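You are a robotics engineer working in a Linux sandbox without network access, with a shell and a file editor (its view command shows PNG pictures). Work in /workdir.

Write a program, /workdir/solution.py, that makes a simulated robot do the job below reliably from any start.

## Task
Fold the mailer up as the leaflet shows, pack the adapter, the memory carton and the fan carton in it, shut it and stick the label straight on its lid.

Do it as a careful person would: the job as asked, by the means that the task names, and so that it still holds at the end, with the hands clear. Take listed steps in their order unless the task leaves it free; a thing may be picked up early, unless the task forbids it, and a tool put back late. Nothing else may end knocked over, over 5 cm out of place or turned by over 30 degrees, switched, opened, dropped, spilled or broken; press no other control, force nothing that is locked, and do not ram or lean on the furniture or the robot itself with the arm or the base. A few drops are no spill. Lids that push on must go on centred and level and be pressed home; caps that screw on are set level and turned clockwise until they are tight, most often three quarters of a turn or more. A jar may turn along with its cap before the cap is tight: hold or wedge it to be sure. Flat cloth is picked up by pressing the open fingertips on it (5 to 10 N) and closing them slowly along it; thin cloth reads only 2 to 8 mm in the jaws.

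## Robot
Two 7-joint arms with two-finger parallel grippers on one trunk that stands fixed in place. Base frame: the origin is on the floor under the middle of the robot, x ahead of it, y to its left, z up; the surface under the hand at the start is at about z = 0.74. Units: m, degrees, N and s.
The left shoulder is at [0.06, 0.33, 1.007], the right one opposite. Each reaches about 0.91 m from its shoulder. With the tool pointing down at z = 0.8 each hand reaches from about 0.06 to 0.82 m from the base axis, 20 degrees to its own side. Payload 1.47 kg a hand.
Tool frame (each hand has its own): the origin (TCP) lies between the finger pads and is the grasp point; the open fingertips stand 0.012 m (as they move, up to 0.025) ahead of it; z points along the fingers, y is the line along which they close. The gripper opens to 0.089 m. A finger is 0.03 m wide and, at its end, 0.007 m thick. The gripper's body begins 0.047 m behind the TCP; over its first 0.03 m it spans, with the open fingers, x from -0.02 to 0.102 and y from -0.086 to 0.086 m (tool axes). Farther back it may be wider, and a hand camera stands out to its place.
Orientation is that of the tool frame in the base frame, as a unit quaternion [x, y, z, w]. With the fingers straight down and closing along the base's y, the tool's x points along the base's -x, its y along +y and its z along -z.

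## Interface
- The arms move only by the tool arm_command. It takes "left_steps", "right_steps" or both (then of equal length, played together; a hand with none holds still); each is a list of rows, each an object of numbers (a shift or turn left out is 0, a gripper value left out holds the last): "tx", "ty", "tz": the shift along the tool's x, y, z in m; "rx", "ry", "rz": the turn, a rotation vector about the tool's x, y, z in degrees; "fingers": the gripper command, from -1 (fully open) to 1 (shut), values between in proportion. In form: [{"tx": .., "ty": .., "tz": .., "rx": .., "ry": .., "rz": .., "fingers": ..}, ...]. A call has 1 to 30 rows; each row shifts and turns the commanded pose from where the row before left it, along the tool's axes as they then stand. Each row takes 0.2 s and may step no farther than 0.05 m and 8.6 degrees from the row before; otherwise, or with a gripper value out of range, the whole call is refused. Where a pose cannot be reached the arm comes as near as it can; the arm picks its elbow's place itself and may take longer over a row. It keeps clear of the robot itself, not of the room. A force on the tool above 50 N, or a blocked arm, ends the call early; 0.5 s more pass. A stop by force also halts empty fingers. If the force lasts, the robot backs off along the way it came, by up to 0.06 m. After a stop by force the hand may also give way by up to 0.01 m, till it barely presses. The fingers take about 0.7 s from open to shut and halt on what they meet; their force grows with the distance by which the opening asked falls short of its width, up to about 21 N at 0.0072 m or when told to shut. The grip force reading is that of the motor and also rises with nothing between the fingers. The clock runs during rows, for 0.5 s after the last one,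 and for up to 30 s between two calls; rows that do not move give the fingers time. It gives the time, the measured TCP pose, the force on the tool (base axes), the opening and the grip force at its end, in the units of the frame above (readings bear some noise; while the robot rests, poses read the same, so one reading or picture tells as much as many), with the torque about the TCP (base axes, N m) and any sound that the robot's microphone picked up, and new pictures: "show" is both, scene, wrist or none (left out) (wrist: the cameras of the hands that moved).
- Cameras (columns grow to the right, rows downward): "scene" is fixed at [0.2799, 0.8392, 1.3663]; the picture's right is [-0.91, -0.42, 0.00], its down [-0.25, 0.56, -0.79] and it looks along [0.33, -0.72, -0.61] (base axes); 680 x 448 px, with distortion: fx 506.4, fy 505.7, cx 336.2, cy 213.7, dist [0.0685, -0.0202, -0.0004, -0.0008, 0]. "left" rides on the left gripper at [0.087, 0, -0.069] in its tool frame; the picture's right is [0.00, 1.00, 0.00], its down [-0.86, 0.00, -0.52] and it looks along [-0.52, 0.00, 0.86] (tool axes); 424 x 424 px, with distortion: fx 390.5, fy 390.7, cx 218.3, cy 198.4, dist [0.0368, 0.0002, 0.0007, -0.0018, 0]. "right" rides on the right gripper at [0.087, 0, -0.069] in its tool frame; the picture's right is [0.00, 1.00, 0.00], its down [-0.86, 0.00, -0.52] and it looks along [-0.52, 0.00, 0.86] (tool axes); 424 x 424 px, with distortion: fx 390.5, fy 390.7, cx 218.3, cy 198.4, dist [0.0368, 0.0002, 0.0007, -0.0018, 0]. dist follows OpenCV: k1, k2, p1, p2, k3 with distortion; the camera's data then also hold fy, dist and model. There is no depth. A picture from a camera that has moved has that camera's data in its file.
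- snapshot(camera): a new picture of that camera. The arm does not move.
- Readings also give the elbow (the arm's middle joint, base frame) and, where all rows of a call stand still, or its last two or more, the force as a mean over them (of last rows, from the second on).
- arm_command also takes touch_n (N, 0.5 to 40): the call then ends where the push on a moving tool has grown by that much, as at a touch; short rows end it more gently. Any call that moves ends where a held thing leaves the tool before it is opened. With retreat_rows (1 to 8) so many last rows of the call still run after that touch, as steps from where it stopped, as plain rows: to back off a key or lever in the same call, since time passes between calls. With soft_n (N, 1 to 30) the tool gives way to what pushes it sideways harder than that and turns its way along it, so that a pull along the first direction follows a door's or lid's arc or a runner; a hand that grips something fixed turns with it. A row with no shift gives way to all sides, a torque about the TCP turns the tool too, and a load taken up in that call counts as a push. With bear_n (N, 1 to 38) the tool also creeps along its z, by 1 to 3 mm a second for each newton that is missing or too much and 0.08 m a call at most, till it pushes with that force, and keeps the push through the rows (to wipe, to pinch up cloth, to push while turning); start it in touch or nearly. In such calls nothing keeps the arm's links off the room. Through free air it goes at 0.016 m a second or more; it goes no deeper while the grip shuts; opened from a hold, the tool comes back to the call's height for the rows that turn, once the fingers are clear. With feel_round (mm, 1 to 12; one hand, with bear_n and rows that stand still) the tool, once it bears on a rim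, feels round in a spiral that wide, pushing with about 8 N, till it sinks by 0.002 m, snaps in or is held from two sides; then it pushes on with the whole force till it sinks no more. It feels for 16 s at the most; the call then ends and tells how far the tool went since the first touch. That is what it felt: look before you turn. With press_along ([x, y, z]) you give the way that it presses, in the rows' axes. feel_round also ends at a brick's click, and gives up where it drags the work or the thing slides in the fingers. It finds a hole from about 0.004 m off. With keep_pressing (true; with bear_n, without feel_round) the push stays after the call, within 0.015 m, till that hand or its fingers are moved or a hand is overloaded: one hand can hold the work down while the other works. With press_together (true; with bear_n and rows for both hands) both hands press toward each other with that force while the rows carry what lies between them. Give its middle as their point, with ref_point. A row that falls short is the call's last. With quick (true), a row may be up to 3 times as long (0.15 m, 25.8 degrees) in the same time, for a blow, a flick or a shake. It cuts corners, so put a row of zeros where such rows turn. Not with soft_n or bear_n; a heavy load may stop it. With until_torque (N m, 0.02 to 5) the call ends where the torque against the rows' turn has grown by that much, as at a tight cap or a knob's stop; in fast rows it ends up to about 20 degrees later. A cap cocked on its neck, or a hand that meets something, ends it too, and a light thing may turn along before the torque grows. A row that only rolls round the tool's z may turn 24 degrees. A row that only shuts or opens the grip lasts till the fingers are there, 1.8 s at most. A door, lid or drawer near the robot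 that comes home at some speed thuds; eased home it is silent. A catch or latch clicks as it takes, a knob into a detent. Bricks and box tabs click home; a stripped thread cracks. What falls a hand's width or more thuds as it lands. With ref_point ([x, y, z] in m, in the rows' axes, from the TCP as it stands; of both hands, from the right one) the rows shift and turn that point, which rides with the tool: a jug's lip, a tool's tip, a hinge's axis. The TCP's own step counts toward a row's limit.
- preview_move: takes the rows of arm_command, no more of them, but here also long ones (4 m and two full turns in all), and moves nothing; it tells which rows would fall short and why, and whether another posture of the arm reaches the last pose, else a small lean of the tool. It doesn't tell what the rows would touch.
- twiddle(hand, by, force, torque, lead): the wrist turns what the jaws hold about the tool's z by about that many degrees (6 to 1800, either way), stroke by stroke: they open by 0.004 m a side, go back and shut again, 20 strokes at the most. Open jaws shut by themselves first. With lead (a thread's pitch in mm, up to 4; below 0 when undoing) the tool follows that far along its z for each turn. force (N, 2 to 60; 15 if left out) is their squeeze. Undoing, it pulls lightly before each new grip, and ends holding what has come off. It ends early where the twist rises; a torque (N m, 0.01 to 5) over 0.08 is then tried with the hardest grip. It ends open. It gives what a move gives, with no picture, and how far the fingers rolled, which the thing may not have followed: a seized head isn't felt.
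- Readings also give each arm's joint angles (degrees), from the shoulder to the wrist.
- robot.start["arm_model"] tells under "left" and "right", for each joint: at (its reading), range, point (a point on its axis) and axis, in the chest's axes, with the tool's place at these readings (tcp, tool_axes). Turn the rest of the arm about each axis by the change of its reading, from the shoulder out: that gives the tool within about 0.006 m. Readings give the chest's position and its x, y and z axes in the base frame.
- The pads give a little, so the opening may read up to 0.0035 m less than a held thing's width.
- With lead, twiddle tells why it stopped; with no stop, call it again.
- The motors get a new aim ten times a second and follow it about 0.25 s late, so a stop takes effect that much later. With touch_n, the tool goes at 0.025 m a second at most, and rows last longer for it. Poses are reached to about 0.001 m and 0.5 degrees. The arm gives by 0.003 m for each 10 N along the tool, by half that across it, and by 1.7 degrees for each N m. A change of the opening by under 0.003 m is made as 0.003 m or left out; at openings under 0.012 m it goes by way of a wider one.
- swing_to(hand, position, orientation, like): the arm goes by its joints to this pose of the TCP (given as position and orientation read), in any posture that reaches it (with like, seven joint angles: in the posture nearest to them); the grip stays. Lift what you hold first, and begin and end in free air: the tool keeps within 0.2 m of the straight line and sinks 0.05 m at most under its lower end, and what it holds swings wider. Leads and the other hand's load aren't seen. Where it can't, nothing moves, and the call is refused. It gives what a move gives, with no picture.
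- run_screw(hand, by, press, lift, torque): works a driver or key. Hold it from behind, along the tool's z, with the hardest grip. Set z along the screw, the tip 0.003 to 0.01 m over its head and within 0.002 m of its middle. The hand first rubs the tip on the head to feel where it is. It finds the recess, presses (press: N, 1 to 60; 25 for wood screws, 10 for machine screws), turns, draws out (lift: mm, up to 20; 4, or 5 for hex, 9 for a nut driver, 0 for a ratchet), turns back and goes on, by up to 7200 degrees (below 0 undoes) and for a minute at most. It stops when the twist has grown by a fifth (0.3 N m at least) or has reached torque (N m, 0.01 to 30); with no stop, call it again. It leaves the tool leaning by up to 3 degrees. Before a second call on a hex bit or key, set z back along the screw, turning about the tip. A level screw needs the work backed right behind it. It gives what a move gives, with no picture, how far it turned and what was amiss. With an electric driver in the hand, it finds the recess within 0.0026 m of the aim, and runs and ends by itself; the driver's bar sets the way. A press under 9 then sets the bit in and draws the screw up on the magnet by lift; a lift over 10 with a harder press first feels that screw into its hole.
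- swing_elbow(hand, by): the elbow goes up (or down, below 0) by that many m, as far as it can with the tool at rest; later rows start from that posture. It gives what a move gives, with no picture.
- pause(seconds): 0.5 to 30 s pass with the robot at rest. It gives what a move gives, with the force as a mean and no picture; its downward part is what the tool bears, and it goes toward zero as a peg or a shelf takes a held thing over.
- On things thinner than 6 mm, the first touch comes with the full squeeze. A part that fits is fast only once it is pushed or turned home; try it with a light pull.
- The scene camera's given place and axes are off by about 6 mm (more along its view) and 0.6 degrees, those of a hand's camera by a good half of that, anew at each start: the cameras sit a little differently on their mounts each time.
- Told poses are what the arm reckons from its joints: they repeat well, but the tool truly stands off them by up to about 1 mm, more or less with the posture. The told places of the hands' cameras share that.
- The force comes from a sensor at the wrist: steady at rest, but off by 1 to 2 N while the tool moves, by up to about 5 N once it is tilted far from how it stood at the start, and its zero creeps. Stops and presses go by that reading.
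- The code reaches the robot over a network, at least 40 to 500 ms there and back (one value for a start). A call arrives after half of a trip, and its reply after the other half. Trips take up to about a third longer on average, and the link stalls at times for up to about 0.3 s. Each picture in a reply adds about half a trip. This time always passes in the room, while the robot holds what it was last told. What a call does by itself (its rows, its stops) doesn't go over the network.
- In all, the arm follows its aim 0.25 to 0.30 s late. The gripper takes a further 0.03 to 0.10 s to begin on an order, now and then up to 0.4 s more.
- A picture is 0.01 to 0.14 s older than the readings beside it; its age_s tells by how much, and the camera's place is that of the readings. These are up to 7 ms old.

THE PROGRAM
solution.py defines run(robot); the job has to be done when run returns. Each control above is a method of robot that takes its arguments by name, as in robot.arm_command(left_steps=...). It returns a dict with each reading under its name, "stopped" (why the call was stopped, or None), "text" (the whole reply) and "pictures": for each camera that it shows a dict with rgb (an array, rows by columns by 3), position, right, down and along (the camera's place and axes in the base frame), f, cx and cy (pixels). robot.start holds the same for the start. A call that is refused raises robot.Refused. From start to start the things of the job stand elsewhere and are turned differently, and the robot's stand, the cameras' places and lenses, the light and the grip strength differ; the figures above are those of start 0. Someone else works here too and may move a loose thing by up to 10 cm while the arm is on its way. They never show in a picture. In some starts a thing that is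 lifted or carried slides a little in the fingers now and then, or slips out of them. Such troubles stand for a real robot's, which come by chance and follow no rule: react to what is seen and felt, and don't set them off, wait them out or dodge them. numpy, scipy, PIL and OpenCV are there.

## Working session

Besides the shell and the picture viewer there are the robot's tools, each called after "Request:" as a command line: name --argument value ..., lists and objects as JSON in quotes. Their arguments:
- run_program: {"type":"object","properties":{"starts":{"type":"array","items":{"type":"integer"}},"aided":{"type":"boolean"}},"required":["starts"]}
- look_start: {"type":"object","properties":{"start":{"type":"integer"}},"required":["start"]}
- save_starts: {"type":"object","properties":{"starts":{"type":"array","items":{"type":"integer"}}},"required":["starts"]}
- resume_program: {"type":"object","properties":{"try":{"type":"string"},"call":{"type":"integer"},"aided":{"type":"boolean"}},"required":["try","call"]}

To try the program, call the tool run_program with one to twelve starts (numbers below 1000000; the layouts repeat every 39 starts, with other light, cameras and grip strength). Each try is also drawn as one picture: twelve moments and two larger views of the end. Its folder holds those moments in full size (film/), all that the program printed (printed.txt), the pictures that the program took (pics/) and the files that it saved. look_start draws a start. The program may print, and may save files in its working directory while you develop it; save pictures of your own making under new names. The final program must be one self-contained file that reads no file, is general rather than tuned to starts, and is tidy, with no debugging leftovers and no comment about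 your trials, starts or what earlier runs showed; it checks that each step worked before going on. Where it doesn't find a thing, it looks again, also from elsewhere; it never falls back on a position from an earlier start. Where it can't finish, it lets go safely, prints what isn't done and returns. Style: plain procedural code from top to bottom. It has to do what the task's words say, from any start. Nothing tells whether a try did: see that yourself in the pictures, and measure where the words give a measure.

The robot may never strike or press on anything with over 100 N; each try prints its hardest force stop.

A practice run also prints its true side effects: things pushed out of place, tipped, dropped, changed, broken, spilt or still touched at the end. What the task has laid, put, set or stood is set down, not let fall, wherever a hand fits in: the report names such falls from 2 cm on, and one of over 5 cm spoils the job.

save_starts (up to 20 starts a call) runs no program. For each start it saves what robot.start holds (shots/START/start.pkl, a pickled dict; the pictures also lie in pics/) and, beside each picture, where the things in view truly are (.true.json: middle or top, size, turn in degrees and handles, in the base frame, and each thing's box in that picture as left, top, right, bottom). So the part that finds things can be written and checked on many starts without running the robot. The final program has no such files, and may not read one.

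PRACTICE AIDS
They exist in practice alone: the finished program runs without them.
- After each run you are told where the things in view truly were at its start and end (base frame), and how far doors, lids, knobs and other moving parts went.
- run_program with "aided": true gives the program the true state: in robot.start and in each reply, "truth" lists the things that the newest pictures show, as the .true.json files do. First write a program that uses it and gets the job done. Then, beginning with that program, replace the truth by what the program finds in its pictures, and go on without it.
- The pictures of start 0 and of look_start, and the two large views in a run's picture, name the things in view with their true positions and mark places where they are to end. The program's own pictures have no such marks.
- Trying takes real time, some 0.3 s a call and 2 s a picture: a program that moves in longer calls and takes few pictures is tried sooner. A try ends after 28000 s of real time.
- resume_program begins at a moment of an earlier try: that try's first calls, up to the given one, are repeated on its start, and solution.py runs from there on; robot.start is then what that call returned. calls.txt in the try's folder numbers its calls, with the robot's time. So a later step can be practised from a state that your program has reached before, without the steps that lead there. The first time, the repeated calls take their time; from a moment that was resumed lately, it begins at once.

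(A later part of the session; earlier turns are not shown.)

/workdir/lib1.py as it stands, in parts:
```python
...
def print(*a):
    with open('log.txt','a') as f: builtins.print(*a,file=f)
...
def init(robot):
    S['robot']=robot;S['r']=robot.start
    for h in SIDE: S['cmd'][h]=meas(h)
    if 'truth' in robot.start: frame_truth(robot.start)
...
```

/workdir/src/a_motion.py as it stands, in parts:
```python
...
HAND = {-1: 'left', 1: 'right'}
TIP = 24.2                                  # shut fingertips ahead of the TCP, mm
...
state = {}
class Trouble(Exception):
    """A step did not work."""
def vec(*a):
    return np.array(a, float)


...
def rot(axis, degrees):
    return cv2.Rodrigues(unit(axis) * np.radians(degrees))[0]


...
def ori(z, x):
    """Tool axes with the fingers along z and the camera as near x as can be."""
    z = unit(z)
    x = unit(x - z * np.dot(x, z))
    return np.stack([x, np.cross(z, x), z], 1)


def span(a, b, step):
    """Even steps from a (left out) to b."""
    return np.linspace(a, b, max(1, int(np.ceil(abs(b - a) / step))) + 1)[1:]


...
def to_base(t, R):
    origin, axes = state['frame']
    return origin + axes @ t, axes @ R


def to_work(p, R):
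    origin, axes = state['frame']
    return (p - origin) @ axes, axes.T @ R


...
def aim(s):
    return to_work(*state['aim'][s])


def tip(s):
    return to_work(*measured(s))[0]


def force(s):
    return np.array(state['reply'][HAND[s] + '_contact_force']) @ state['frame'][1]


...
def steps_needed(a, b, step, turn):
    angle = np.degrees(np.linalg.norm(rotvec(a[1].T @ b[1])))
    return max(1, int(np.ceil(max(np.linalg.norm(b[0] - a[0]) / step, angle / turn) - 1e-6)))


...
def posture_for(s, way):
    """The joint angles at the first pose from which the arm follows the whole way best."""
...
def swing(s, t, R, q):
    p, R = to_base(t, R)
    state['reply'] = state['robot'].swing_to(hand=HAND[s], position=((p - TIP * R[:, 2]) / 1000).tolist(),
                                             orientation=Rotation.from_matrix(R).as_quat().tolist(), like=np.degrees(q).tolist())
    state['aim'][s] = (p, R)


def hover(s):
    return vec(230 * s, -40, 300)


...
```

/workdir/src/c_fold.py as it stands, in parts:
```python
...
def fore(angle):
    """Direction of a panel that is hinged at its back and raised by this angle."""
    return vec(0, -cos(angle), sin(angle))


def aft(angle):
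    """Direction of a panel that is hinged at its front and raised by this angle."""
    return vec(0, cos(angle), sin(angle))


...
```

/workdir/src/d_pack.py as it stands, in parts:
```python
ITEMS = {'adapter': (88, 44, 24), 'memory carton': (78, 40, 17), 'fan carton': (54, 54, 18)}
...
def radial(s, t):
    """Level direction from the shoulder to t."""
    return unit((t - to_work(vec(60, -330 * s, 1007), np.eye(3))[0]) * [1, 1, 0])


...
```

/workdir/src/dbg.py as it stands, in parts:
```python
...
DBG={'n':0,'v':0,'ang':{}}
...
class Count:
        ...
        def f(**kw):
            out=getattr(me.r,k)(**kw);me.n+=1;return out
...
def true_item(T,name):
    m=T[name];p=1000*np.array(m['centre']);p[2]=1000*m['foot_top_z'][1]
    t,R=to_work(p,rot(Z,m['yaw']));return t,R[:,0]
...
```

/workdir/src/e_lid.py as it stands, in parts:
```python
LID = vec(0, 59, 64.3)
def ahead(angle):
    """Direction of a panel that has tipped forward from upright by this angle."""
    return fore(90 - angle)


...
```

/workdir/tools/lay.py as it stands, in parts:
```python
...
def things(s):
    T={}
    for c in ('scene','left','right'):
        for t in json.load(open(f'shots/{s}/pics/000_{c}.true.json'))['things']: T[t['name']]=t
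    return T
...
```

View /workdir/v/m0.png

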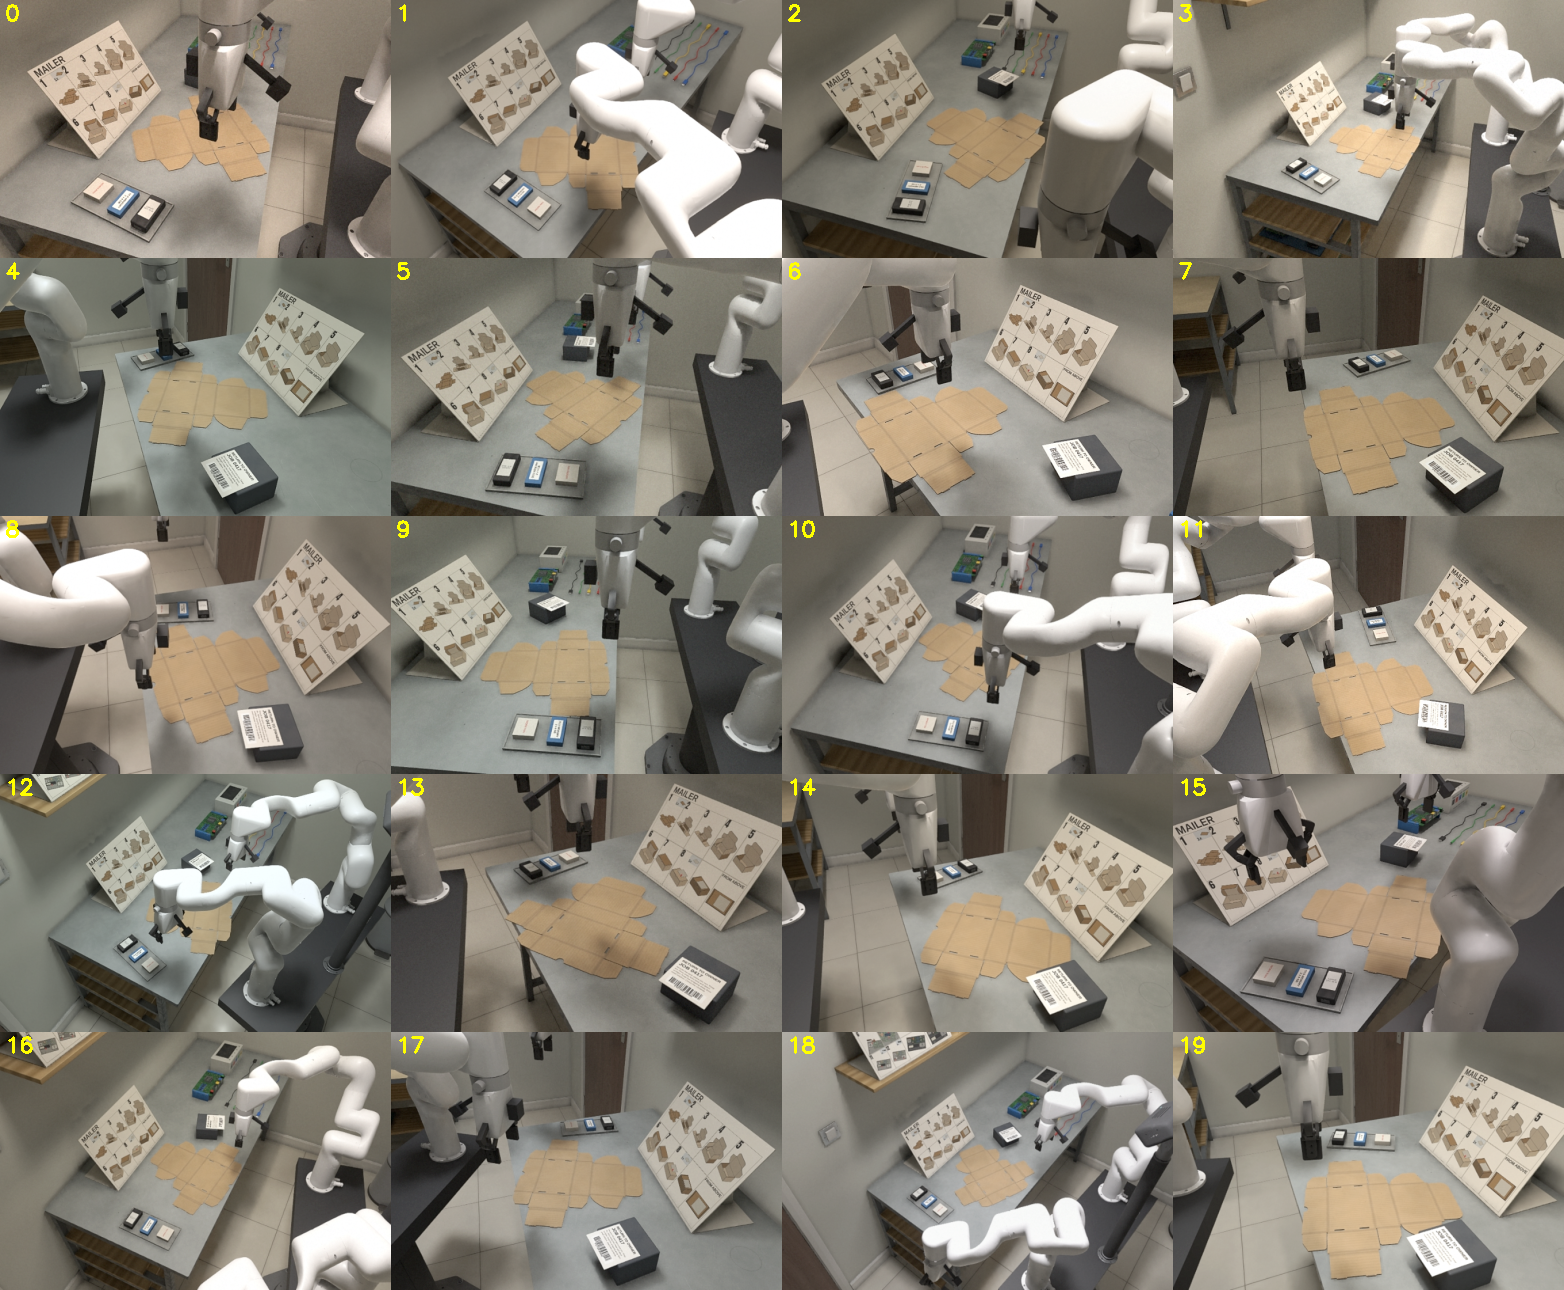

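View /workdir/v/m1.png

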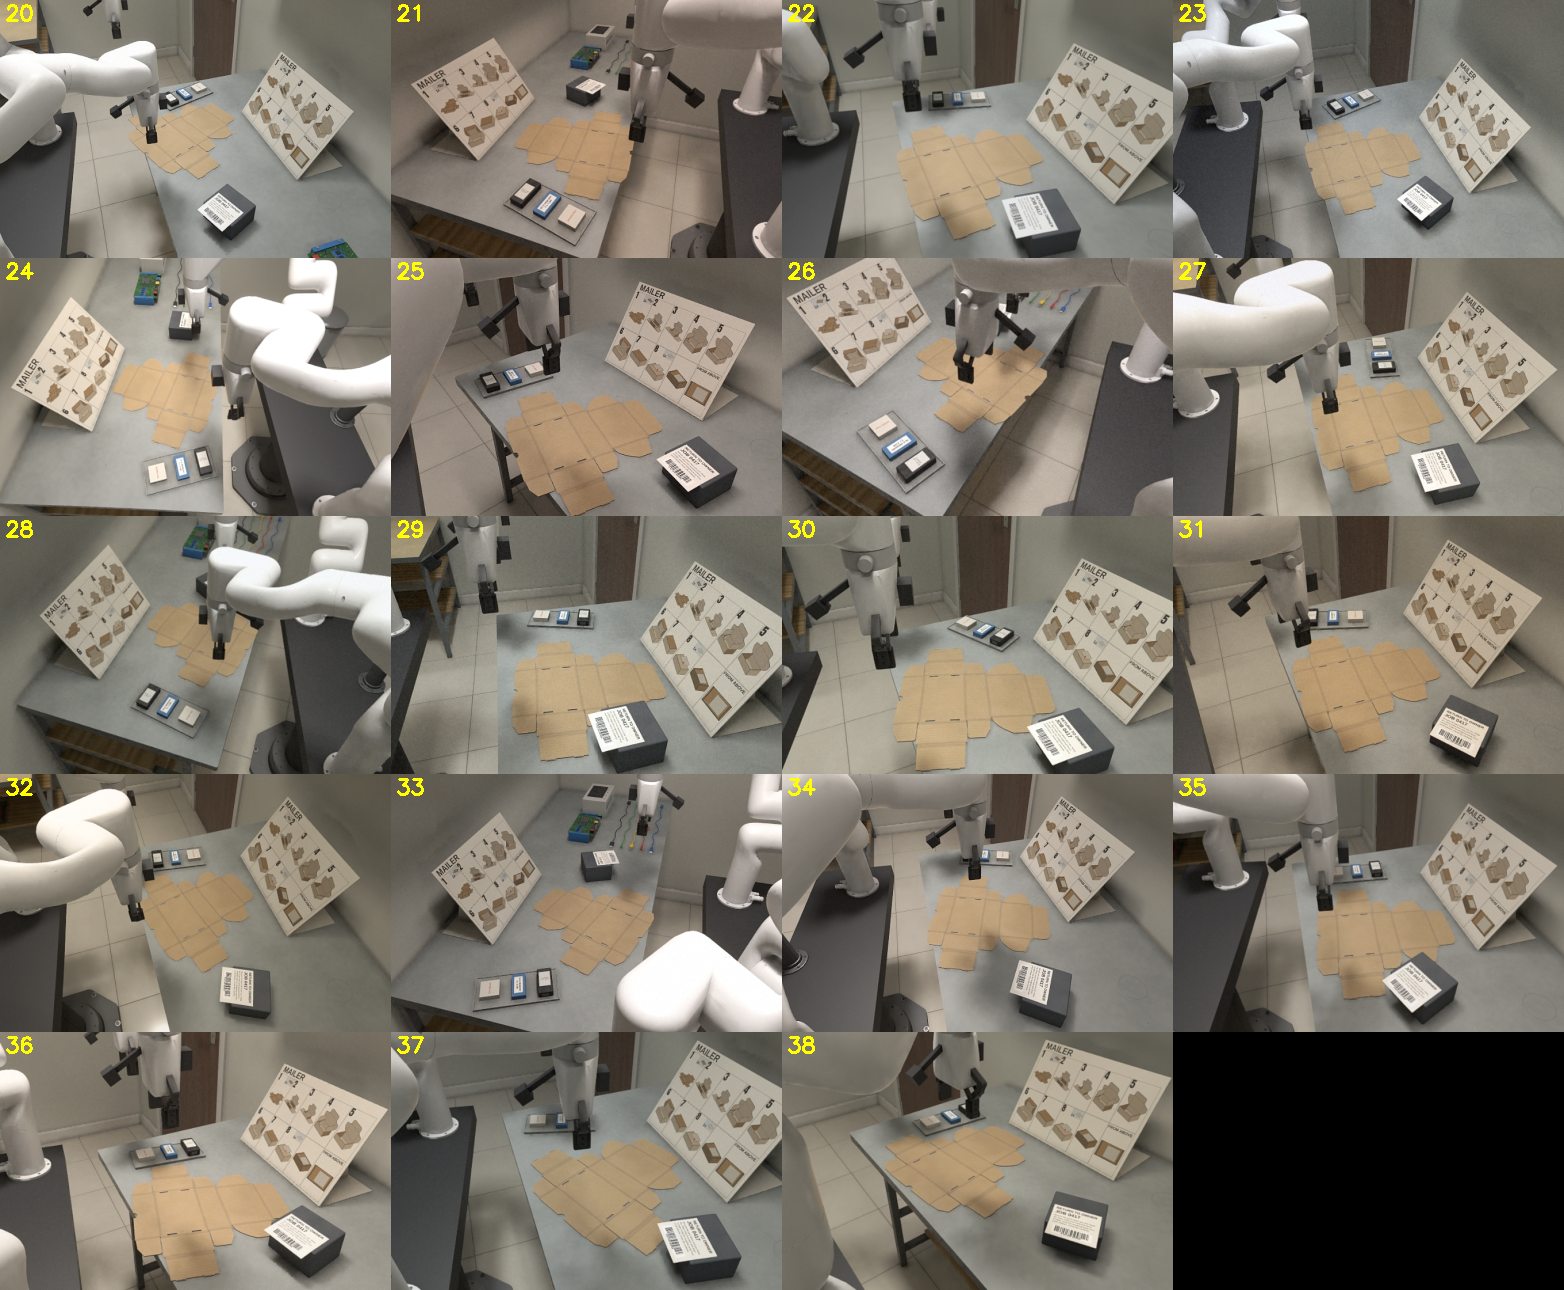

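```bash
cd /workdir && cat > src/f_label.py <<'E'


LABEL_AT = vec(20, 0, 66)


def peel_way(corner, camera):
    """Poses, in the label's frame, that pinch a front corner of the label and peel it off the feeder."""
    def at(angle, pull):
        return vec(38 * corner, pull - 15, 75) + (17 + pull) * fore(angle), ori(aft(-angle), camera * X)

    t, R = at(20, 0)
    lead_in = [(t + [0, -30, 110], R), (t + [0, -30, 3], R), (t - 2 * Z, R)]
    peel = [at(a, 0) for a in span(20, 60, 5)] + [at(60, pull) for pull in span(0, 20, 2)]
    return lead_in, peel, [(vec(38 * corner, -32, 190), at(45, 0)[1])]


def lay_way(corner, camera):
    """Poses that set the label's far edge on the lid and lower the rest."""
    R = ori(aft(-25), camera * X)
    edge = LABEL_AT + [38 * corner, 45, 0]
    return [(edge + [0, -55, 125], R)] + [(edge + 76 * fore(a), R) for a in span(60, 8, 4)]
E
cat > tools/dry.py <<'E'
import sys,pickle,time
src=''.join(open('src/'+f).read() for f in ('a_motion.py','c_fold.py','d_pack.py','e_lid.py','f_label.py'))
exec(src)
class Got(Exception): pass
WAYS={}
def log(*a):pass
def truth(*a,**k):pass
def trace(*a):pass
cur=[]
def enter(s,way,opening): cur.append((s,[(hover(s),way[0][1])]+way));state['aim'][s]=to_base(*way[0][:2])
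def path(s,way,**k): state['aim'][s]=to_base(*way[-1][:2]);return 'x' if 'touch_n' in k else None
def grip(s,o): return 5
def pause(x):pass
def withdraw(*a):pass
def measured(s): return state['aim'][s]
def width(s): return 3
class R_:
    def arm_command(me,**k): return state['reply']
import collections
state.update(robot=R_(),reply=collections.defaultdict(int),frame=(vec(0,0,0),np.eye(3)),aim={s:(vec(0,0,0),np.eye(3)) for s in HAND})
def grab(name,f,*a):
    cur.clear();f(*a)
    for i,c in enumerate(cur): WAYS[name+('P' if c[0]<0 else '')]=c
grab('crease',crease_walls,1);grab('over',overbend_back,1,176);grab('hold',hold_front,1,68);grab('ear',fold_ear,1,1);grab('roll',roll_side,1,160)
grab('wing',bend_wing,1);grab('shut',shut_lid,1)
for sign in (1,-1): WAYS['flap%d'%sign]=(1,[(LID + 114.7 * Z + 42 * ahead(a) + x * X, ori(-X, sign * ahead(a))) for x,a in [(134,0)]+[(64,a) for a in range(0,131,10)]])
for c in (1,-1): WAYS['lay%d'%c]=(1,lay_way(c,c))
def thin(w):
    out=[w[0]]
    for p in w[1:-1]:
        if steps_needed(out[-1],p,25,5)>1: out.append(p)
    return out+[w[-1]]
if __name__=='__main__':
    res={}
    for n,(s,w) in WAYS.items():
        w=thin(w);t=time.time()
        for x in (420,460,500,540,580):
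            for y in range(-240,241,60):
                for yaw in (-120,-105,-90,-75,-60):
                    state['frame']=(vec(x,y,740),rot(Z,yaw));res[n,x,y,yaw]=posture_for(s,w)[0]
        print(n,time.time()-t,flush=True);pickle.dump(res,open('tools/feas.pkl','wb'))
E
OMP_NUM_THREADS=1 python3 tools/dry.py && python3 - <<'E'
import pickle,numpy as np,sys
sys.path.insert(0,'tools');from lay import things
print({tuple(things(s)['mailer']['foot_top_z']) for s in range(39)},{tuple(things(s)['mailer']['size']) for s in range(39)})
for s in range(0,39,3):
    d=pickle.load(open(f'shots/{s}/start.pkl','rb'));print(s,np.round(d['left_position'],2),np.round(d['right_position'],2),np.round(d['left_orientation'],1),np.round(d['right_orientation'],1))
E
```

```text
Traceback (most recent call last):
  File "/workdir/tools/dry.py", line 24, in <module>
    grab('crease',crease_walls,1);grab('over',overbend_back,1,176);grab('hold',hold_front,1,68);grab('ear',fold_ear,1,1);grab('roll',roll_side,1,160)
                                  ~~~~^^^^^^^^^^^^^^^^^^^^^^^^^^^^
  File "/workdir/tools/dry.py", line 22, in grab
    cur.clear();f(*a)
                ~^^^^
  File "<string>", line 322, in overbend_back
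NameError: name 'ALL' is not defined. Did you mean: 'all'?
```

```bash
cd /workdir && sed -i 's/^cur=\[\]/cur=[];ALL=0/' tools/dry.py; OMP_NUM_THREADS=1 python3 tools/dry.py && python3 - <<'E'
import pickle,numpy as np,sys
sys.path.insert(0,'tools');from lay import things
print({tuple(things(s)['mailer']['foot_top_z']) for s in range(39)},{tuple(things(s)['mailer']['size']) for s in range(39)})
for s in range(0,39,3):
    d=pickle.load(open(f'shots/{s}/start.pkl','rb'));print(s,np.round(d['left_position'],2),np.round(d['right_position'],2),np.round(d['left_orientation'],1),np.round(d['right_orientation'],1))
E
```

```text
creaseP 12.4749915599823
crease 28.20806574821472
overP 10.86168098449707
over 14.554691076278687
hold 12.801335334777832
ear 18.006215810775757
roll 20.81309747695923
wing 9.99983024597168
shutP 9.385159969329834
shut 17.688857316970825
flap1 14.056677103042603
flap-1 12.564324378967285
lay1 6.816728591918945
lay-1 6.633049488067627
{(0.74, 0.743)} {(0.186, 0.118, 0.003)}
0 [0.41 0.43 1.05] [ 0.53 -0.01  0.99] [0. 1. 0. 0.] [0. 1. 0. 0.]
3 [0.43 0.17 1.07] [ 0.53 -0.28  0.99] [0. 1. 0. 0.] [ 0.  1. -0.  0.]
6 [0.41 0.48 1.09] [0.46 0.03 1.01] [0. 1. 0. 0.] [0. 1. 0. 0.]
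9 [0.43 0.37 1.07] [ 0.39 -0.05  1.07] [0. 1. 0. 0.] [0. 1. 0. 0.]
12 [0.37 0.52 1.07] [0.46 0.01 1.  ] [0. 1. 0. 0.] [-0.  1. -0.  0.]
15 [0.41 0.49 1.04] [0.46 0.05 1.02] [ 0.  1. -0.  0.] [0. 1. 0. 0.]
18 [0.29 0.66 1.  ] [ 0.38 -0.11  1.07] [-0.  1.  0.  0.] [-0.  1.  0.  0.]
21 [0.43 0.34 1.03] [ 0.5  -0.03  1.04] [0. 1. 0. 0.] [0. 1. 0. 0.]
24 [0.38 0.1  1.08] [ 0.45 -0.26  1.02] [-0.  1. -0.  0.] [-0.  1.  0.  0.]
27 [0.39 0.35 1.09] [ 0.46 -0.01  1.03] [0. 1. 0. 0.] [0. 1. 0. 0.]
30 [0.45 0.45 1.01] [ 0.46 -0.01  1.05] [0. 1. 0. 0.] [-0.  1.  0.  0.]
33 [0.33 0.62 1.04] [ 0.42 -0.19  1.08] [0. 1. 0. 0.] [ 0.  1. -0.  0.]
36 [0.38 0.26 1.06] [ 0.38 -0.11  1.08] [0. 1. 0. 0.] [0. 1. 0. 0.]
```

```bash
cd /workdir && cat > tools/feas.py <<'E'
import pickle,numpy as np,sys
res=pickle.load(open('tools/feas.pkl','rb'))
ch=lambda c:'#' if c==np.inf else '+' if c>=15 else '%x'%int(max(c,0))
names=list(dict.fromkeys(k[0] for k in res))
print('x rows 420..580; groups yaw -120..-60; cols y -240..240 (right arm is the working arm)')
for i in range(0,len(names),2):
    print('%-55s%s'%tuple(names[i:i+2]))
    for x in (420,460,500,540,580):
        print('   |   '.join(' '.join(''.join(ch(res[n,x,y,yaw]) for y in range(-240,241,60)) for yaw in (-120,-105,-90,-75,-60)) for n in names[i:i+2]))
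E
python3 tools/feas.py
```

```text
x rows 420..580; groups yaw -120..-60; cols y -240..240 (right arm is the working arm)
creaseP                                                crease
##4221111 #32211111 221111101 211100000 111111100   |   ##6432112 ##9753222 ac8857333 8cd#65655 ab#97#5##
###522212 #a3221111 322111111 221111101 211100000   |   #87422112 8#7553222 ba8457433 ###75565# ##a###6##
#####34## ###322222 #32221111 322111111 211111101   |   #65322122 854633223 ##666743# ba7956### ###9#####
######### ####83225 ##3322222 532221111 222111111   |   455322223 676643334 7656#54c# #98#4#### #########
######### ######### ####43222 #63222222 322211111   |   773322233 56664334# 776675### ######### #########
overP                                                  over
111100001 100000000 100000000 111111000 #65444321   |   1111112## 11114#### 125###### 26####### 1########
211111111 111000000 100000000 100000000 843332210   |   111116### 45####### ######### ######### #########
222111111 111110111 110000000 110000000 533211100   |   #78###### ######### ######### ######### #########
#2222222# 211111111 111000001 111000000 322110000   |   ######### ######### ######### ######### #########
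####6#### 222111112 111111111 111000000 211000000   |   ######### ######### ######### ######### #########
hold                                                   ear
a76543333 ab6753554 35a432677 011111232 000000011   |   5##9ab777 12769a987 112345564 111123565 #422224##
777644333 9a5436654 122214666 000000112 000000011   |   777896767 23489#956 112356465 312223444 #########
555455344 223236685 011123543 000001112 000000111   |   477798776 234665666 222356666 #93223336 #########
333455444 112445### 000013232 000001112 100011112   |   4577#8767 234656566 322356565 ######### #########
32566545# 012366679 000011234 000001122 211111122   |   555565667 235655468 #43344445 ######### #########
roll                                                   wing
68####967 344477#76 322222622 222422222 222242322   |   012566953 100012321 111000001 211111111 #43222234
479###855 222237677 143223322 212332221 222343222   |   001465533 100001111 111111111 322111122 ###8557##
2247#9565 32223566# 342222222 225222222 332232222   |   001244323 110000011 211111111 #42222223 #########
222467766 222343357 521222222 224332222 #33332222   |   000122112 111000111 221111112 ###433335 #########
224567755 122222233 432222122 322222222 ##5333333   |   100011111 111111111 732222222 ######### #########
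shutP                                                  shut
100000000 000000000 000000000 111011110 ##4222332   |   4325##### 5432##### 54344##44 34657##3# 23666#65#
110000000 100000000 000000000 000000000 #33211111   |   322###### 4434##### 6565##43# 56677#42# 13666565#
111000001 100000000 100000000 100000000 432110000   |   32####### 754###54# 676###36# 6667664## 1366656##
#2111111# 110000000 100000000 100000000 321100000   |   4######## 67###44## 66##632## 6666654## 134645###
####6#### 211100001 110000000 100000000 211000000   |   ######7## ####33### 656642### 456565### 113455###
flap1                                                  flap-1
c79ab7+#9 d77899998 ed8777777 #####8888 #########   |   001121123 000000000 110000011 211111111 322222222
78989d#98 d77788887 ###777777 #####9a## #########   |   000000012 000000001 111101111 221111112 b33222333
7788##998 #77778888 ###888888 ######### #########   |   000000012 100000011 111111111 322222222 ##954459#
778899988 #87777777 ###98888# ######### #########   |   000000011 111000111 211111112 933222223 #########
777888755 #88877777 ######### ######### #########   |   100000011 111111111 222111222 ##5333336 #########
lay1                                                   lay-1
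310001123 #41000012 ##2100001 ##4100001 223931000   |   00001123# 200001123 420000112 #31000011 ###200001
200001123 320000112 521000011 2#3100001 112761001   |   00001123# 100001123 210000112 #31000011 239210001
100001123 100000112 410000011 144100001 001352111   |   00011124# 000001123 100000112 930000011 127510011
000001123 000000112 410000011 135100011 000243211   |   00011225# 000011223 000001112 731000111 013521111
000011225 000001112 510000111 134210011 000244221   |   0001123## 000011225 000001122 551000112 002432111
```

```bash
cd /workdir && cat > src/b_vision.py <<'E'


EYE = vec(87, 0, -69 - TIP)
BENCH = (vec(0, 0, 740), np.eye(3))


def gaze(eye, target, top):
    """Hand pose that puts its camera at eye, looking at target, with the picture's top toward top."""
    R = ori(target - eye, top) @ rot(Y, 31.2)
    return eye - R @ EYE, R


def reach(s, t, R):
    q = posture_for(s, [(t, R)])[1]
    if q is None:
        raise Trouble('out of reach')
    swing(s, t, R, q)
E
cat > r1.py <<'E'
import pickle
def run(robot):
    T=init(robot);box=state['frame'];state['frame']=BENCH;D=[]
    def shot(s,tag):
        pause(0.5)
        r=state['robot'].snapshot(camera=HAND[s]);D.append((tag,s,r['pictures'][HAND[s]],r['truth']));T.update({t['name']:t for t in r['truth']})
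    def view(s,tag,eye,target,top):
        try: reach(s,*gaze(eye,target,top));shot(s,tag)
        except Exception as e: log('FAIL',s,tag,str(e)[:200])
    def aside(s): return vec(520,-470*s,520),vec(620,-410*s,0),X
    try:
        for s in HAND: view(s,'outer',*aside(s))
        for s in HAND:
            view(s,'inner',vec(500,-130*s,520),vec(560,-110*s,0),X)
            c=box[0]-BENCH[0]
            for turn,h in ((-75,340),(75,340)):
                eye=c-60*radial(s,c)+h*Z
                view(s,'cal',eye,c-10*X,rot(Z,turn)@radial(s,c))
            if s<0:
                c=true_item(T,'memory carton')[0]
                view(s,'tray',c-70*radial(s,c)+330*Z,c,radial(s,c))
                for n in ITEMS:
                    c=true_item(T,n)[0]
                    view(s,n,c-20*radial(s,c)+220*Z,c,radial(s,c))
            else:
                c=true_item(T,'label')[0]
                view(s,'label',c-20*radial(s,c)+250*Z,c,radial(s,c))
            reach(s,*gaze(*aside(s)))
        pickle.dump((D,T),open('d.pkl','wb'))
        m=T['label'];state['frame']=(vec(1000*m['centre'][0],1000*m['centre'][1],740),rot(Z,m['yaw']))
        o=sorted(((round(float(posture_for(s,sum(peel_way(c,k),[]))[0]),1),s,c,k) for s in HAND for c in (1,-1) for k in (1,-1)))
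        log(o[:4])
        _,s,c,k=o[0];a,b,c=peel_way(c,k)
        cost,q=posture_for(s,a+b+c)
        if q is None: return
        def see(tag):
            T=truth((HAND[s],),tag,False);log(tag,force(s),'w%.1f'%width(s),[(to_work(1000*np.array(T[k]['centre']),np.eye(3))[0].round().tolist(),T[k]['yaw']-m['yaw'],T[k]['tilt']) for k in ('label','label feeder') if k in T])
        swing(s,a[0][0]+60*Z,a[0][1],q)
        path(s,[(*p,24) for p in a],step=20);grip(s,0)
        path(s,b);see('peeled')
        if np.linalg.norm(force(s))<6: path(s,c);see('up')
    except Exception as e: log('TROUBLE',repr(e))
E
./mk r1.py; df -h . | tail -1
```

```text
/dev/vda        252G  1.9G   80G   3% /
```

Request:
run_program --starts '[42,55,56,67]' --aided true

```text
start 42: the program ran to its end; ended at 86 s after 46 calls; force stops 0; side effects: none; picture: runs/065_start42/film.png
truly, at the start (base frame, m): mailer middle [0.541, -0.109, 0.741], turned -98.0 degrees; adapter middle [0.889, 0.161, 0.758], turned -111.0 degrees; mailer inside top [0.545, -0.11, 0.743], turned -98.0 degrees; memory carton middle [0.818, 0.189, 0.754], turned -111.0 degrees; fan carton middle [0.743, 0.217, 0.755], turned -111.0 degrees; label middle [0.658, -0.451, 0.815], turned -110.0 degrees; mailer left inner wall middle [0.57, 0.083, 0.741], turned to 0.0 degrees (shut 90.0, open 0.0); mailer left wall top middle [0.565, 0.049, 0.741], turned to 0.0 degrees (shut 90.0, open 0.0); mailer right front ear middle [0.436, -0.211, 0.741], turned to -0.0 degrees (shut 90.0, open 0.0); mailer left front ear middle [0.47, 0.019, 0.741], turned to -0.0 degrees (shut 90.0, open 0.0); mailer left outer wall middle [0.559, 0.014, 0.741], turned to -0.0 degrees (shut 90.0, open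 0.0); mailer right outer wall middle [0.523, -0.233, 0.741], turned to -0.0 degrees (shut 90.0, open 0.0); mailer front wall middle [0.452, -0.096, 0.741], turned to 0.0 degrees (shut 90.0, open 0.0); mailer right wall top middle [0.517, -0.267, 0.741], turned to 0.0 degrees (shut 90.0, open 0.0); mailer right inner wall middle [0.512, -0.301, 0.741], turned to 0.0 degrees (shut 90.0, open 0.0); mailer left back ear middle [0.646, -0.007, 0.741], turned to 0.0 degrees (shut 90.0, open 0.0)
truly, at the end (base frame, m): mailer middle [0.541, -0.109, 0.741], turned -98.0 degrees; adapter middle [0.889, 0.161, 0.758], turned -111.0 degrees; memory carton middle [0.818, 0.189, 0.754], turned -111.0 degrees; fan carton middle [0.743, 0.217, 0.755], turned -111.0 degrees; label middle [0.662, -0.455, 0.834], turned -110.0 degrees; label feeder middle [0.695, -0.465, 0.781], turned -110.0 degrees; mailer right inner wall middle [0.512, -0.301, 0.741], turned to 0.0 degrees (shut 90.0, open 0.0); mailer right back ear middle [0.612, -0.237, 0.741], turned to 0.0 degrees (shut 90.0, open 0.0); mailer right wall top middle [0.517, -0.267, 0.741], turned to 0.0 degrees (shut 90.0, open 0.0); mailer right outer wall middle [0.523, -0.233, 0.741], turned to -0.0 degrees (shut 90.0, open 0.0); black plug middle [0.608, -0.66, 0.745], turned -6.0 degrees; mailer lid middle [0.719, -0.136, 0.741], turned to -0.0 degrees (shut 90.0, open 0.0); mailer right front ear middle [0.436, -0.211, 0.741], turned to -0.0 degrees (shut 90.0, open 0.0); mailer tuck flap middle [0.803, -0.148, 0.741], turned to -0.0 degrees (shut 90.0, open 0.0); mailer leaflet middle [0.982, -0.227, 0.873], turned -95.0 degrees; mailer front wall middle [0.452, -0.096, 0.741], turned to 0.0 degrees (shut 90.0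, open 0.0)
truly, parts that move: mailer left inner wall turns from 90 (shut) to 0 (open) degrees: 0 at the start, 0 to 0 on the way, 0 at the end; mailer left wall top turns from 90 (shut) to 0 (open) degrees: 0 at the start, 0 to 0 on the way, 0 at the end; mailer right front ear turns from 90 (shut) to 0 (open) degrees: -0 at the start, -0 to -0 on the way, -0 at the end; mailer left front ear turns from 90 (shut) to 0 (open) degrees: -0 at the start, -0 to -0 on the way, -0 at the end; mailer left outer wall turns from 90 (shut) to 0 (open) degrees: -0 at the start, -0 to -0 on the way, -0 at the end; mailer right outer wall turns from 90 (shut) to 0 (open) degrees: -0 at the start, -0 to -0 on the way, -0 at the end; mailer front wall turns from 90 (shut) to 0 (open) degrees: 0 at the start, 0 to 0 on the way, 0 at the end; mailer right wall top turns from 90 (shut) to 0 (open) degrees: 0 at the start, 0 to 0 on the way, 0 at the end

start 55: the program ran to its end; ended at 73 s after 48 calls; force stops 0; side effects: post label is still touched; picture: runs/065_start55/film.png
truly, at the start (base frame, m): mailer middle [0.572, -0.239, 0.741], turned -107.0 degrees; adapter middle [0.826, 0.08, 0.758], turned -102.0 degrees; mailer inside top [0.576, -0.241, 0.743], turned -107.0 degrees; memory carton middle [0.752, 0.096, 0.754], turned -102.0 degrees; fan carton middle [0.673, 0.113, 0.755], turned -102.0 degrees; label middle [0.602, -0.535, 0.815], turned -81.0 degrees; mailer right front ear middle [0.452, -0.324, 0.741], turned to -0.0 degrees (shut 90.0, open 0.0); mailer front wall middle [0.486, -0.213, 0.741], turned to 0.0 degrees (shut 90.0, open 0.0); mailer left front ear middle [0.521, -0.102, 0.741], turned to -0.0 degrees (shut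 90.0, open 0.0); mailer right outer wall middle [0.534, -0.359, 0.741], turned to -0.0 degrees (shut 90.0, open 0.0); mailer left inner wall middle [0.629, -0.054, 0.741], turned to 0.0 degrees (shut 90.0, open 0.0); mailer right wall top middle [0.524, -0.392, 0.741], turned to 0.0 degrees (shut 90.0, open 0.0); mailer right inner wall middle [0.514, -0.425, 0.741], turned to 0.0 degrees (shut 90.0, open 0.0); mailer left wall top middle [0.619, -0.087, 0.741], turned to 0.0 degrees (shut 90.0, open 0.0); mailer left outer wall middle [0.609, -0.12, 0.741], turned to -0.0 degrees (shut 90.0, open 0.0); grey work tray middle [0.746, 0.097, 0.744], turned -102.0 degrees
truly, at the end (base frame, m): mailer middle [0.572, -0.239, 0.741], turned -107.0 degrees; adapter middle [0.826, 0.08, 0.758], turned -102.0 degrees; mailer inside top [0.576, -0.241, 0.743], turned -107.0 degrees; memory carton middle [0.752, 0.096, 0.754], turned -102.0 degrees; fan carton middle [0.673, 0.113, 0.755], turned -102.0 degrees; label middle [0.585, -0.537, 0.902], turned -86.0 degrees; label feeder middle [0.638, -0.529, 0.777], turned -81.0 degrees; mailer right inner wall middle [0.514, -0.425, 0.741], turned to 0.0 degrees (shut 90.0, open 0.0); mailer right wall top middle [0.524, -0.392, 0.741], turned to 0.0 degrees (shut 90.0, open 0.0); mailer right outer wall middle [0.534, -0.359, 0.741], turned to -0.0 degrees (shut 90.0, open 0.0); mailer right back ear middle [0.622, -0.377, 0.741], turned to 0.0 degrees (shut 90.0, open 0.0); mailer right lid wing middle [0.712, -0.394, 0.741], turned to 0.0 degrees (shut 90.0, open 0.0); mailer right front ear middle [0.452, -0.324, 0.741], turned to -0.0 degrees (shut 90.0, open 0.0); mailer back wall middle [0.658, -0.266, 0.741], turned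 to -0.0 degrees (shut 90.0, open 0.0); mailer lid middle [0.743, -0.293, 0.741], turned to -0.0 degrees (shut 90.0, open 0.0); mailer front wall middle [0.486, -0.213, 0.741], turned to 0.0 degrees (shut 90.0, open 0.0)
truly, parts that move: mailer right front ear turns from 90 (shut) to 0 (open) degrees: -0 at the start, -0 to -0 on the way, -0 at the end; mailer front wall turns from 90 (shut) to 0 (open) degrees: 0 at the start, 0 to 0 on the way, 0 at the end; mailer left front ear turns from 90 (shut) to 0 (open) degrees: -0 at the start, -0 to -0 on the way, -0 at the end; mailer right outer wall turns from 90 (shut) to 0 (open) degrees: -0 at the start, -0 to -0 on the way, -0 at the end; mailer left inner wall turns from 90 (shut) to 0 (open) degrees: 0 at the start, 0 to 0 on the way, 0 at the end; mailer right wall top turns from 90 (shut) to 0 (open) degrees: 0 at the start, 0 to 0 on the way, 0 at the end; mailer right inner wall turns from 90 (shut) to 0 (open) degrees: 0 at the start, 0 to 0 on the way, 0 at the end; mailer left wall top turns from 90 (shut) to 0 (open) degrees: 0 at the start, 0 to 0 on the way, 0 at the end

start 56: the program ran to its end; ended at 97 s after 48 calls; force stops 0; side effects: post label is still touched; picture: runs/065_start56/film.png
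truly, at the start (base frame, m): mailer middle [0.497, 0.292, 0.741], turned -82.0 degrees; adapter middle [0.611, 0.668, 0.758], turned -67.0 degrees; mailer inside top [0.501, 0.292, 0.743], turned -82.0 degrees; memory carton middle [0.541, 0.639, 0.754], turned -67.0 degrees; fan carton middle [0.466, 0.607, 0.755], turned -67.0 degrees; label middle [0.735, -0.006, 0.815], turned -54.0 degrees; mailer left inner wall middle [0.47, 0.484, 0.741], turned to 0.0 degrees (shut 90.0, open 0.0); mailer left wall top middle [0.475, 0.45, 0.741], turned to 0.0 degrees (shut 90.0, open 0.0); mailer left outer wall middle [0.48, 0.416, 0.741], turned to -0.0 degrees (shut 90.0, open 0.0); mailer left front ear middle [0.393, 0.394, 0.741], turned to -0.0 degrees (shut 90.0, open 0.0); mailer right inner wall middle [0.524, 0.099, 0.741], turned to 0.0 degrees (shut 90.0, open 0.0); mailer right wall top middle [0.519, 0.133, 0.741], turned to 0.0 degrees (shut 90.0, open 0.0); mailer left back ear middle [0.569, 0.419, 0.741], turned to 0.0 degrees (shut 90.0, open 0.0); mailer right front ear middle [0.425, 0.164, 0.741], turned to -0.0 degrees (shut 90.0, open 0.0); mailer right outer wall middle [0.514, 0.168, 0.741], turned to -0.0 degrees (shut 90.0, open 0.0); grey work tray middle [0.535, 0.636, 0.744], turned -67.0 degrees
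truly, at the end (base frame, m): mailer middle [0.497, 0.292, 0.741], turned -82.0 degrees; adapter middle [0.611, 0.668, 0.758], turned -67.0 degrees; memory carton middle [0.541, 0.639, 0.754], turned -67.0 degrees; fan carton middle [0.466, 0.607, 0.755], turned -67.0 degrees; label middle [0.723, -0.016, 0.901], turned -48.0 degrees; label feeder middle [0.766, 0.016, 0.777], turned -54.0 degrees; mailer right inner wall middle [0.524, 0.099, 0.741], turned to 0.0 degrees (shut 90.0, open 0.0); mailer right lid wing middle [0.69, 0.212, 0.741], turned to 0.0 degrees (shut 90.0, open 0.0); mailer right back ear middle [0.601, 0.189, 0.741], turned to 0.0 degrees (shut 90.0, open 0.0); mailer right wall top middle [0.519, 0.133, 0.741], turned to 0.0 degrees (shut 90.0, open 0.0); mailer right outer wall middle [0.514, 0.168, 0.741], turned to -0.0 degrees (shut 90.0, open 0.0); mailer left wall top middle [0.475, 0.45, 0.741], turned to 0.0 degrees (shut 90.0, open 0.0); mailer left inner wall middle [0.47, 0.484, 0.741], turned to 0.0 degrees (shut 90.0, open 0.0); mailer left outer wall middle [0.48, 0.416, 0.741], turned to -0.0 degrees (shut 90.0, open 0.0); mailer left back ear middle [0.569, 0.419, 0.741], turned to 0.0 degrees (shut 90.0, open 0.0); mailer left front ear middle [0.393, 0.394, 0.741], turned to -0.0 degrees (shut 90.0, open 0.0)
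truly, parts that move: mailer left inner wall turns from 90 (shut) to 0 (open) degrees: 0 at the start, 0 to 0 on the way, 0 at the end; mailer left wall top turns from 90 (shut) to 0 (open) degrees: 0 at the start, 0 to 0 on the way, 0 at the end; mailer left outer wall turns from 90 (shut) to 0 (open) degrees: -0 at the start, -0 to -0 on the way, -0 at the end; mailer left front ear turns from 90 (shut) to 0 (open) degrees: -0 at the start, -0 to -0 on the way, -0 at the end; mailer right inner wall turns from 90 (shut) to 0 (open) degrees: 0 at the start, 0 to 0 on the way, 0 at the end; mailer right wall top turns from 90 (shut) to 0 (open) degrees: 0 at the start, 0 to 0 on the way, 0 at the end; mailer left back ear turns from 90 (shut) to 0 (open) degrees: 0 at the start, 0 to 0 on the way, 0 at the end; mailer right front ear turns from 90 (shut) to 0 (open) degrees: -0 at the start, -0 to -0 on the way, -0 at the end

start 67: the program ran to its end; ended at 86 s after 48 calls; force stops 0; side effects: post label is still touched; picture: runs/065_start67/film.png
truly, at the start (base frame, m): mailer middle [0.434, -0.17, 0.741], turned -115.0 degrees; adapter middle [0.666, 0.116, 0.758], turned -115.0 degrees; mailer inside top [0.437, -0.172, 0.743], turned -115.0 degrees; memory carton middle [0.597, 0.148, 0.754], turned -115.0 degrees; fan carton middle [0.524, 0.182, 0.755], turned -115.0 degrees; label middle [0.432, -0.432, 0.815], turned -139.0 degrees; mailer right outer wall middle [0.381, -0.283, 0.741], turned to -0.0 degrees (shut 90.0, open 0.0); mailer right wall top middle [0.366, -0.315, 0.741], turned to 0.0 degrees (shut 90.0, open 0.0); mailer right front ear middle [0.304, -0.237, 0.741], turned to -0.0 degrees (shut 90.0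, open 0.0); mailer right back ear middle [0.465, -0.313, 0.741], turned to 0.0 degrees (shut 90.0, open 0.0); mailer front wall middle [0.352, -0.132, 0.741], turned to 0.0 degrees (shut 90.0, open 0.0); mailer back wall middle [0.516, -0.209, 0.741], turned to -0.0 degrees (shut 90.0, open 0.0); mailer right inner wall middle [0.351, -0.346, 0.741], turned to 0.0 degrees (shut 90.0, open 0.0); mailer left front ear middle [0.402, -0.027, 0.741], turned to -0.0 degrees (shut 90.0, open 0.0); mailer right lid wing middle [0.552, -0.342, 0.741], turned to 0.0 degrees (shut 90.0, open 0.0); mailer left outer wall middle [0.487, -0.057, 0.741], turned to -0.0 degrees (shut 90.0, open 0.0)
truly, at the end (base frame, m): mailer middle [0.434, -0.17, 0.741], turned -115.0 degrees; adapter middle [0.666, 0.116, 0.758], turned -115.0 degrees; mailer inside top [0.437, -0.172, 0.743], turned -115.0 degrees; memory carton middle [0.597, 0.148, 0.754], turned -115.0 degrees; fan carton middle [0.524, 0.182, 0.755], turned -115.0 degrees; label middle [0.422, -0.418, 0.902], turned -146.0 degrees; label feeder middle [0.456, -0.459, 0.777], turned -139.0 degrees; mailer right back ear middle [0.465, -0.313, 0.741], turned to 0.0 degrees (shut 90.0, open 0.0); mailer right inner wall middle [0.351, -0.346, 0.741], turned to 0.0 degrees (shut 90.0, open 0.0); mailer right wall top middle [0.366, -0.315, 0.741], turned to 0.0 degrees (shut 90.0, open 0.0); mailer right outer wall middle [0.381, -0.283, 0.741], turned to -0.0 degrees (shut 90.0, open 0.0); mailer right lid wing middle [0.552, -0.342, 0.741], turned to 0.0 degrees (shut 90.0, open 0.0); mailer right front ear middle [0.304, -0.237, 0.741], turned to -0.0 degrees (shut 90.0, open 0.0); mailer back wall middle [0.516,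 -0.209, 0.741], turned to -0.0 degrees (shut 90.0, open 0.0); mailer lid middle [0.596, -0.246, 0.741], turned to -0.0 degrees (shut 90.0, open 0.0); mailer front wall middle [0.352, -0.132, 0.741], turned to 0.0 degrees (shut 90.0, open 0.0)
truly, parts that move: mailer right outer wall turns from 90 (shut) to 0 (open) degrees: -0 at the start, -0 to -0 on the way, -0 at the end; mailer right wall top turns from 90 (shut) to 0 (open) degrees: 0 at the start, 0 to 0 on the way, 0 at the end; mailer right front ear turns from 90 (shut) to 0 (open) degrees: -0 at the start, -0 to -0 on the way, -0 at the end; mailer right back ear turns from 90 (shut) to 0 (open) degrees: 0 at the start, 0 to 0 on the way, 0 at the end; mailer front wall turns from 90 (shut) to 0 (open) degrees: 0 at the start, 0 to 0 on the way, 0 at the end; mailer back wall turns from 90 (shut) to 0 (open) degrees: -0 at the start, -0 to -0 on the way, -0 at the end; mailer right inner wall turns from 90 (shut) to 0 (open) degrees: 0 at the start, 0 to 0 on the way, 0 at the end; mailer left front ear turns from 90 (shut) to 0 (open) degrees: -0 at the start, -0 to -0 on the way, -0 at the end
```

```bash
cd /workdir; for i in 4 3 2 1; do ./lg 20 $i | grep -v '#'; echo; done
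```

```text
[(2.8, 1, -1, -1), (6.1, 1, 1, -1), (6.1, 1, 1, 1), (6.3, 1, -1, 1)]
r [-38 -19 99] e [0.3 -5.7 -7.7] F [-0.6 -6.6 -4.4] w0.7 
peeled [-0.6 -6.6 -4.4] w0.7 [([2.0, 5.0, 94.0], 0.0, 3), ([1.0, 40.0, 41.0], 0.0, 3)]

[(0.8, 1, -1, 1), (0.8, 1, 1, 1), (5.8, 1, 1, -1), (5.9, 1, -1, -1)]
peeled [0.4 0 -0.5] w0.4 [([3.0, 16.0, 97.0], 0.0, 20), ([-0.0, 36.0, 37.0], 0.0, 0)]
up [0.4 0 -0.6] w0.4 [([-1.0, -18.0, 162.0], -6.0, 56), ([-0.0, 36.0, 37.0], 0.0, 0)]

[(2.5, 1, 1, 1), (2.8, -1, -1, 1), (4.4, 1, -1, 1), (6.0, -1, -1, -1)]
peeled [0 -0.1 0.1] w0.3 [([-2.0, 10.0, 97.0], 0.0, 20), ([0.0, 38.0, 37.0], 0.0, 0)]
up [-0.1 -0.1 0.2] w0.3 [([1.0, -16.0, 161.0], 6.0, 56), ([0.0, 38.0, 37.0], 0.0, 0)]

[(1.3, 1, -1, -1), (3.1, 1, -1, 1), (4.2, -1, -1, 1), (7.6, -1, -1, -1)]
peeled [0.7 -0.5 -0.3] w0.3 [([3.0, 12.0, 97.0], -1.0, 20), ([-0.0, 36.0, 37.0], 0.0, 0)]
up [0.5 -0.7 -0.2] w0.3 [([-2.0, -19.0, 162.0], -8.0, 59), ([-0.0, 36.0, 37.0], 0.0, 0)]
```

```bash
cd /workdir && cp r1.py r_survey.py; tail -5 runs/065_start42/calls.txt | cut -c1-150; cat > r1.py <<'E'
def run(robot):
    init(robot,44);state['frame']=(vec(658,-451,740),rot(Z,-110));DBG['lid']=1;DBG['v']=0
    def see(tag,save=False):
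        T=truth(('right',),tag,save);log(tag,tip(1).round(),force(1),np.array(state['reply']['right_torque'])@state['frame'][1]*100,'w%.1f'%width(1),[(to_work(1000*np.array(T[k]['centre']),np.eye(3))[0].round().tolist(),T[k]['yaw']+110,T[k]['tilt']) for k in ('label','label feeder') if k in T])
    try:
        see('p')
        t,R=aim(1)
        for a in (1,2,3,4,6,8,10,12,15):
            Q=rot(Z,a);path(1,[(Q@t,Q@R)],step=3);see('a%d'%a)
        for z in (3,6,9,12,20):
            path(1,[(Q@t+z*Z,Q@R)],step=3);see('z%d'%z)
    except Trouble as e: log('TROUBLE',e)
E
./mk r1.py
```

```text
42 76.2 s swing_to
43 79.2 s arm_command
44 80.6 s arm_command
45 85.0 s arm_command
46 85.3 s snapshot
```

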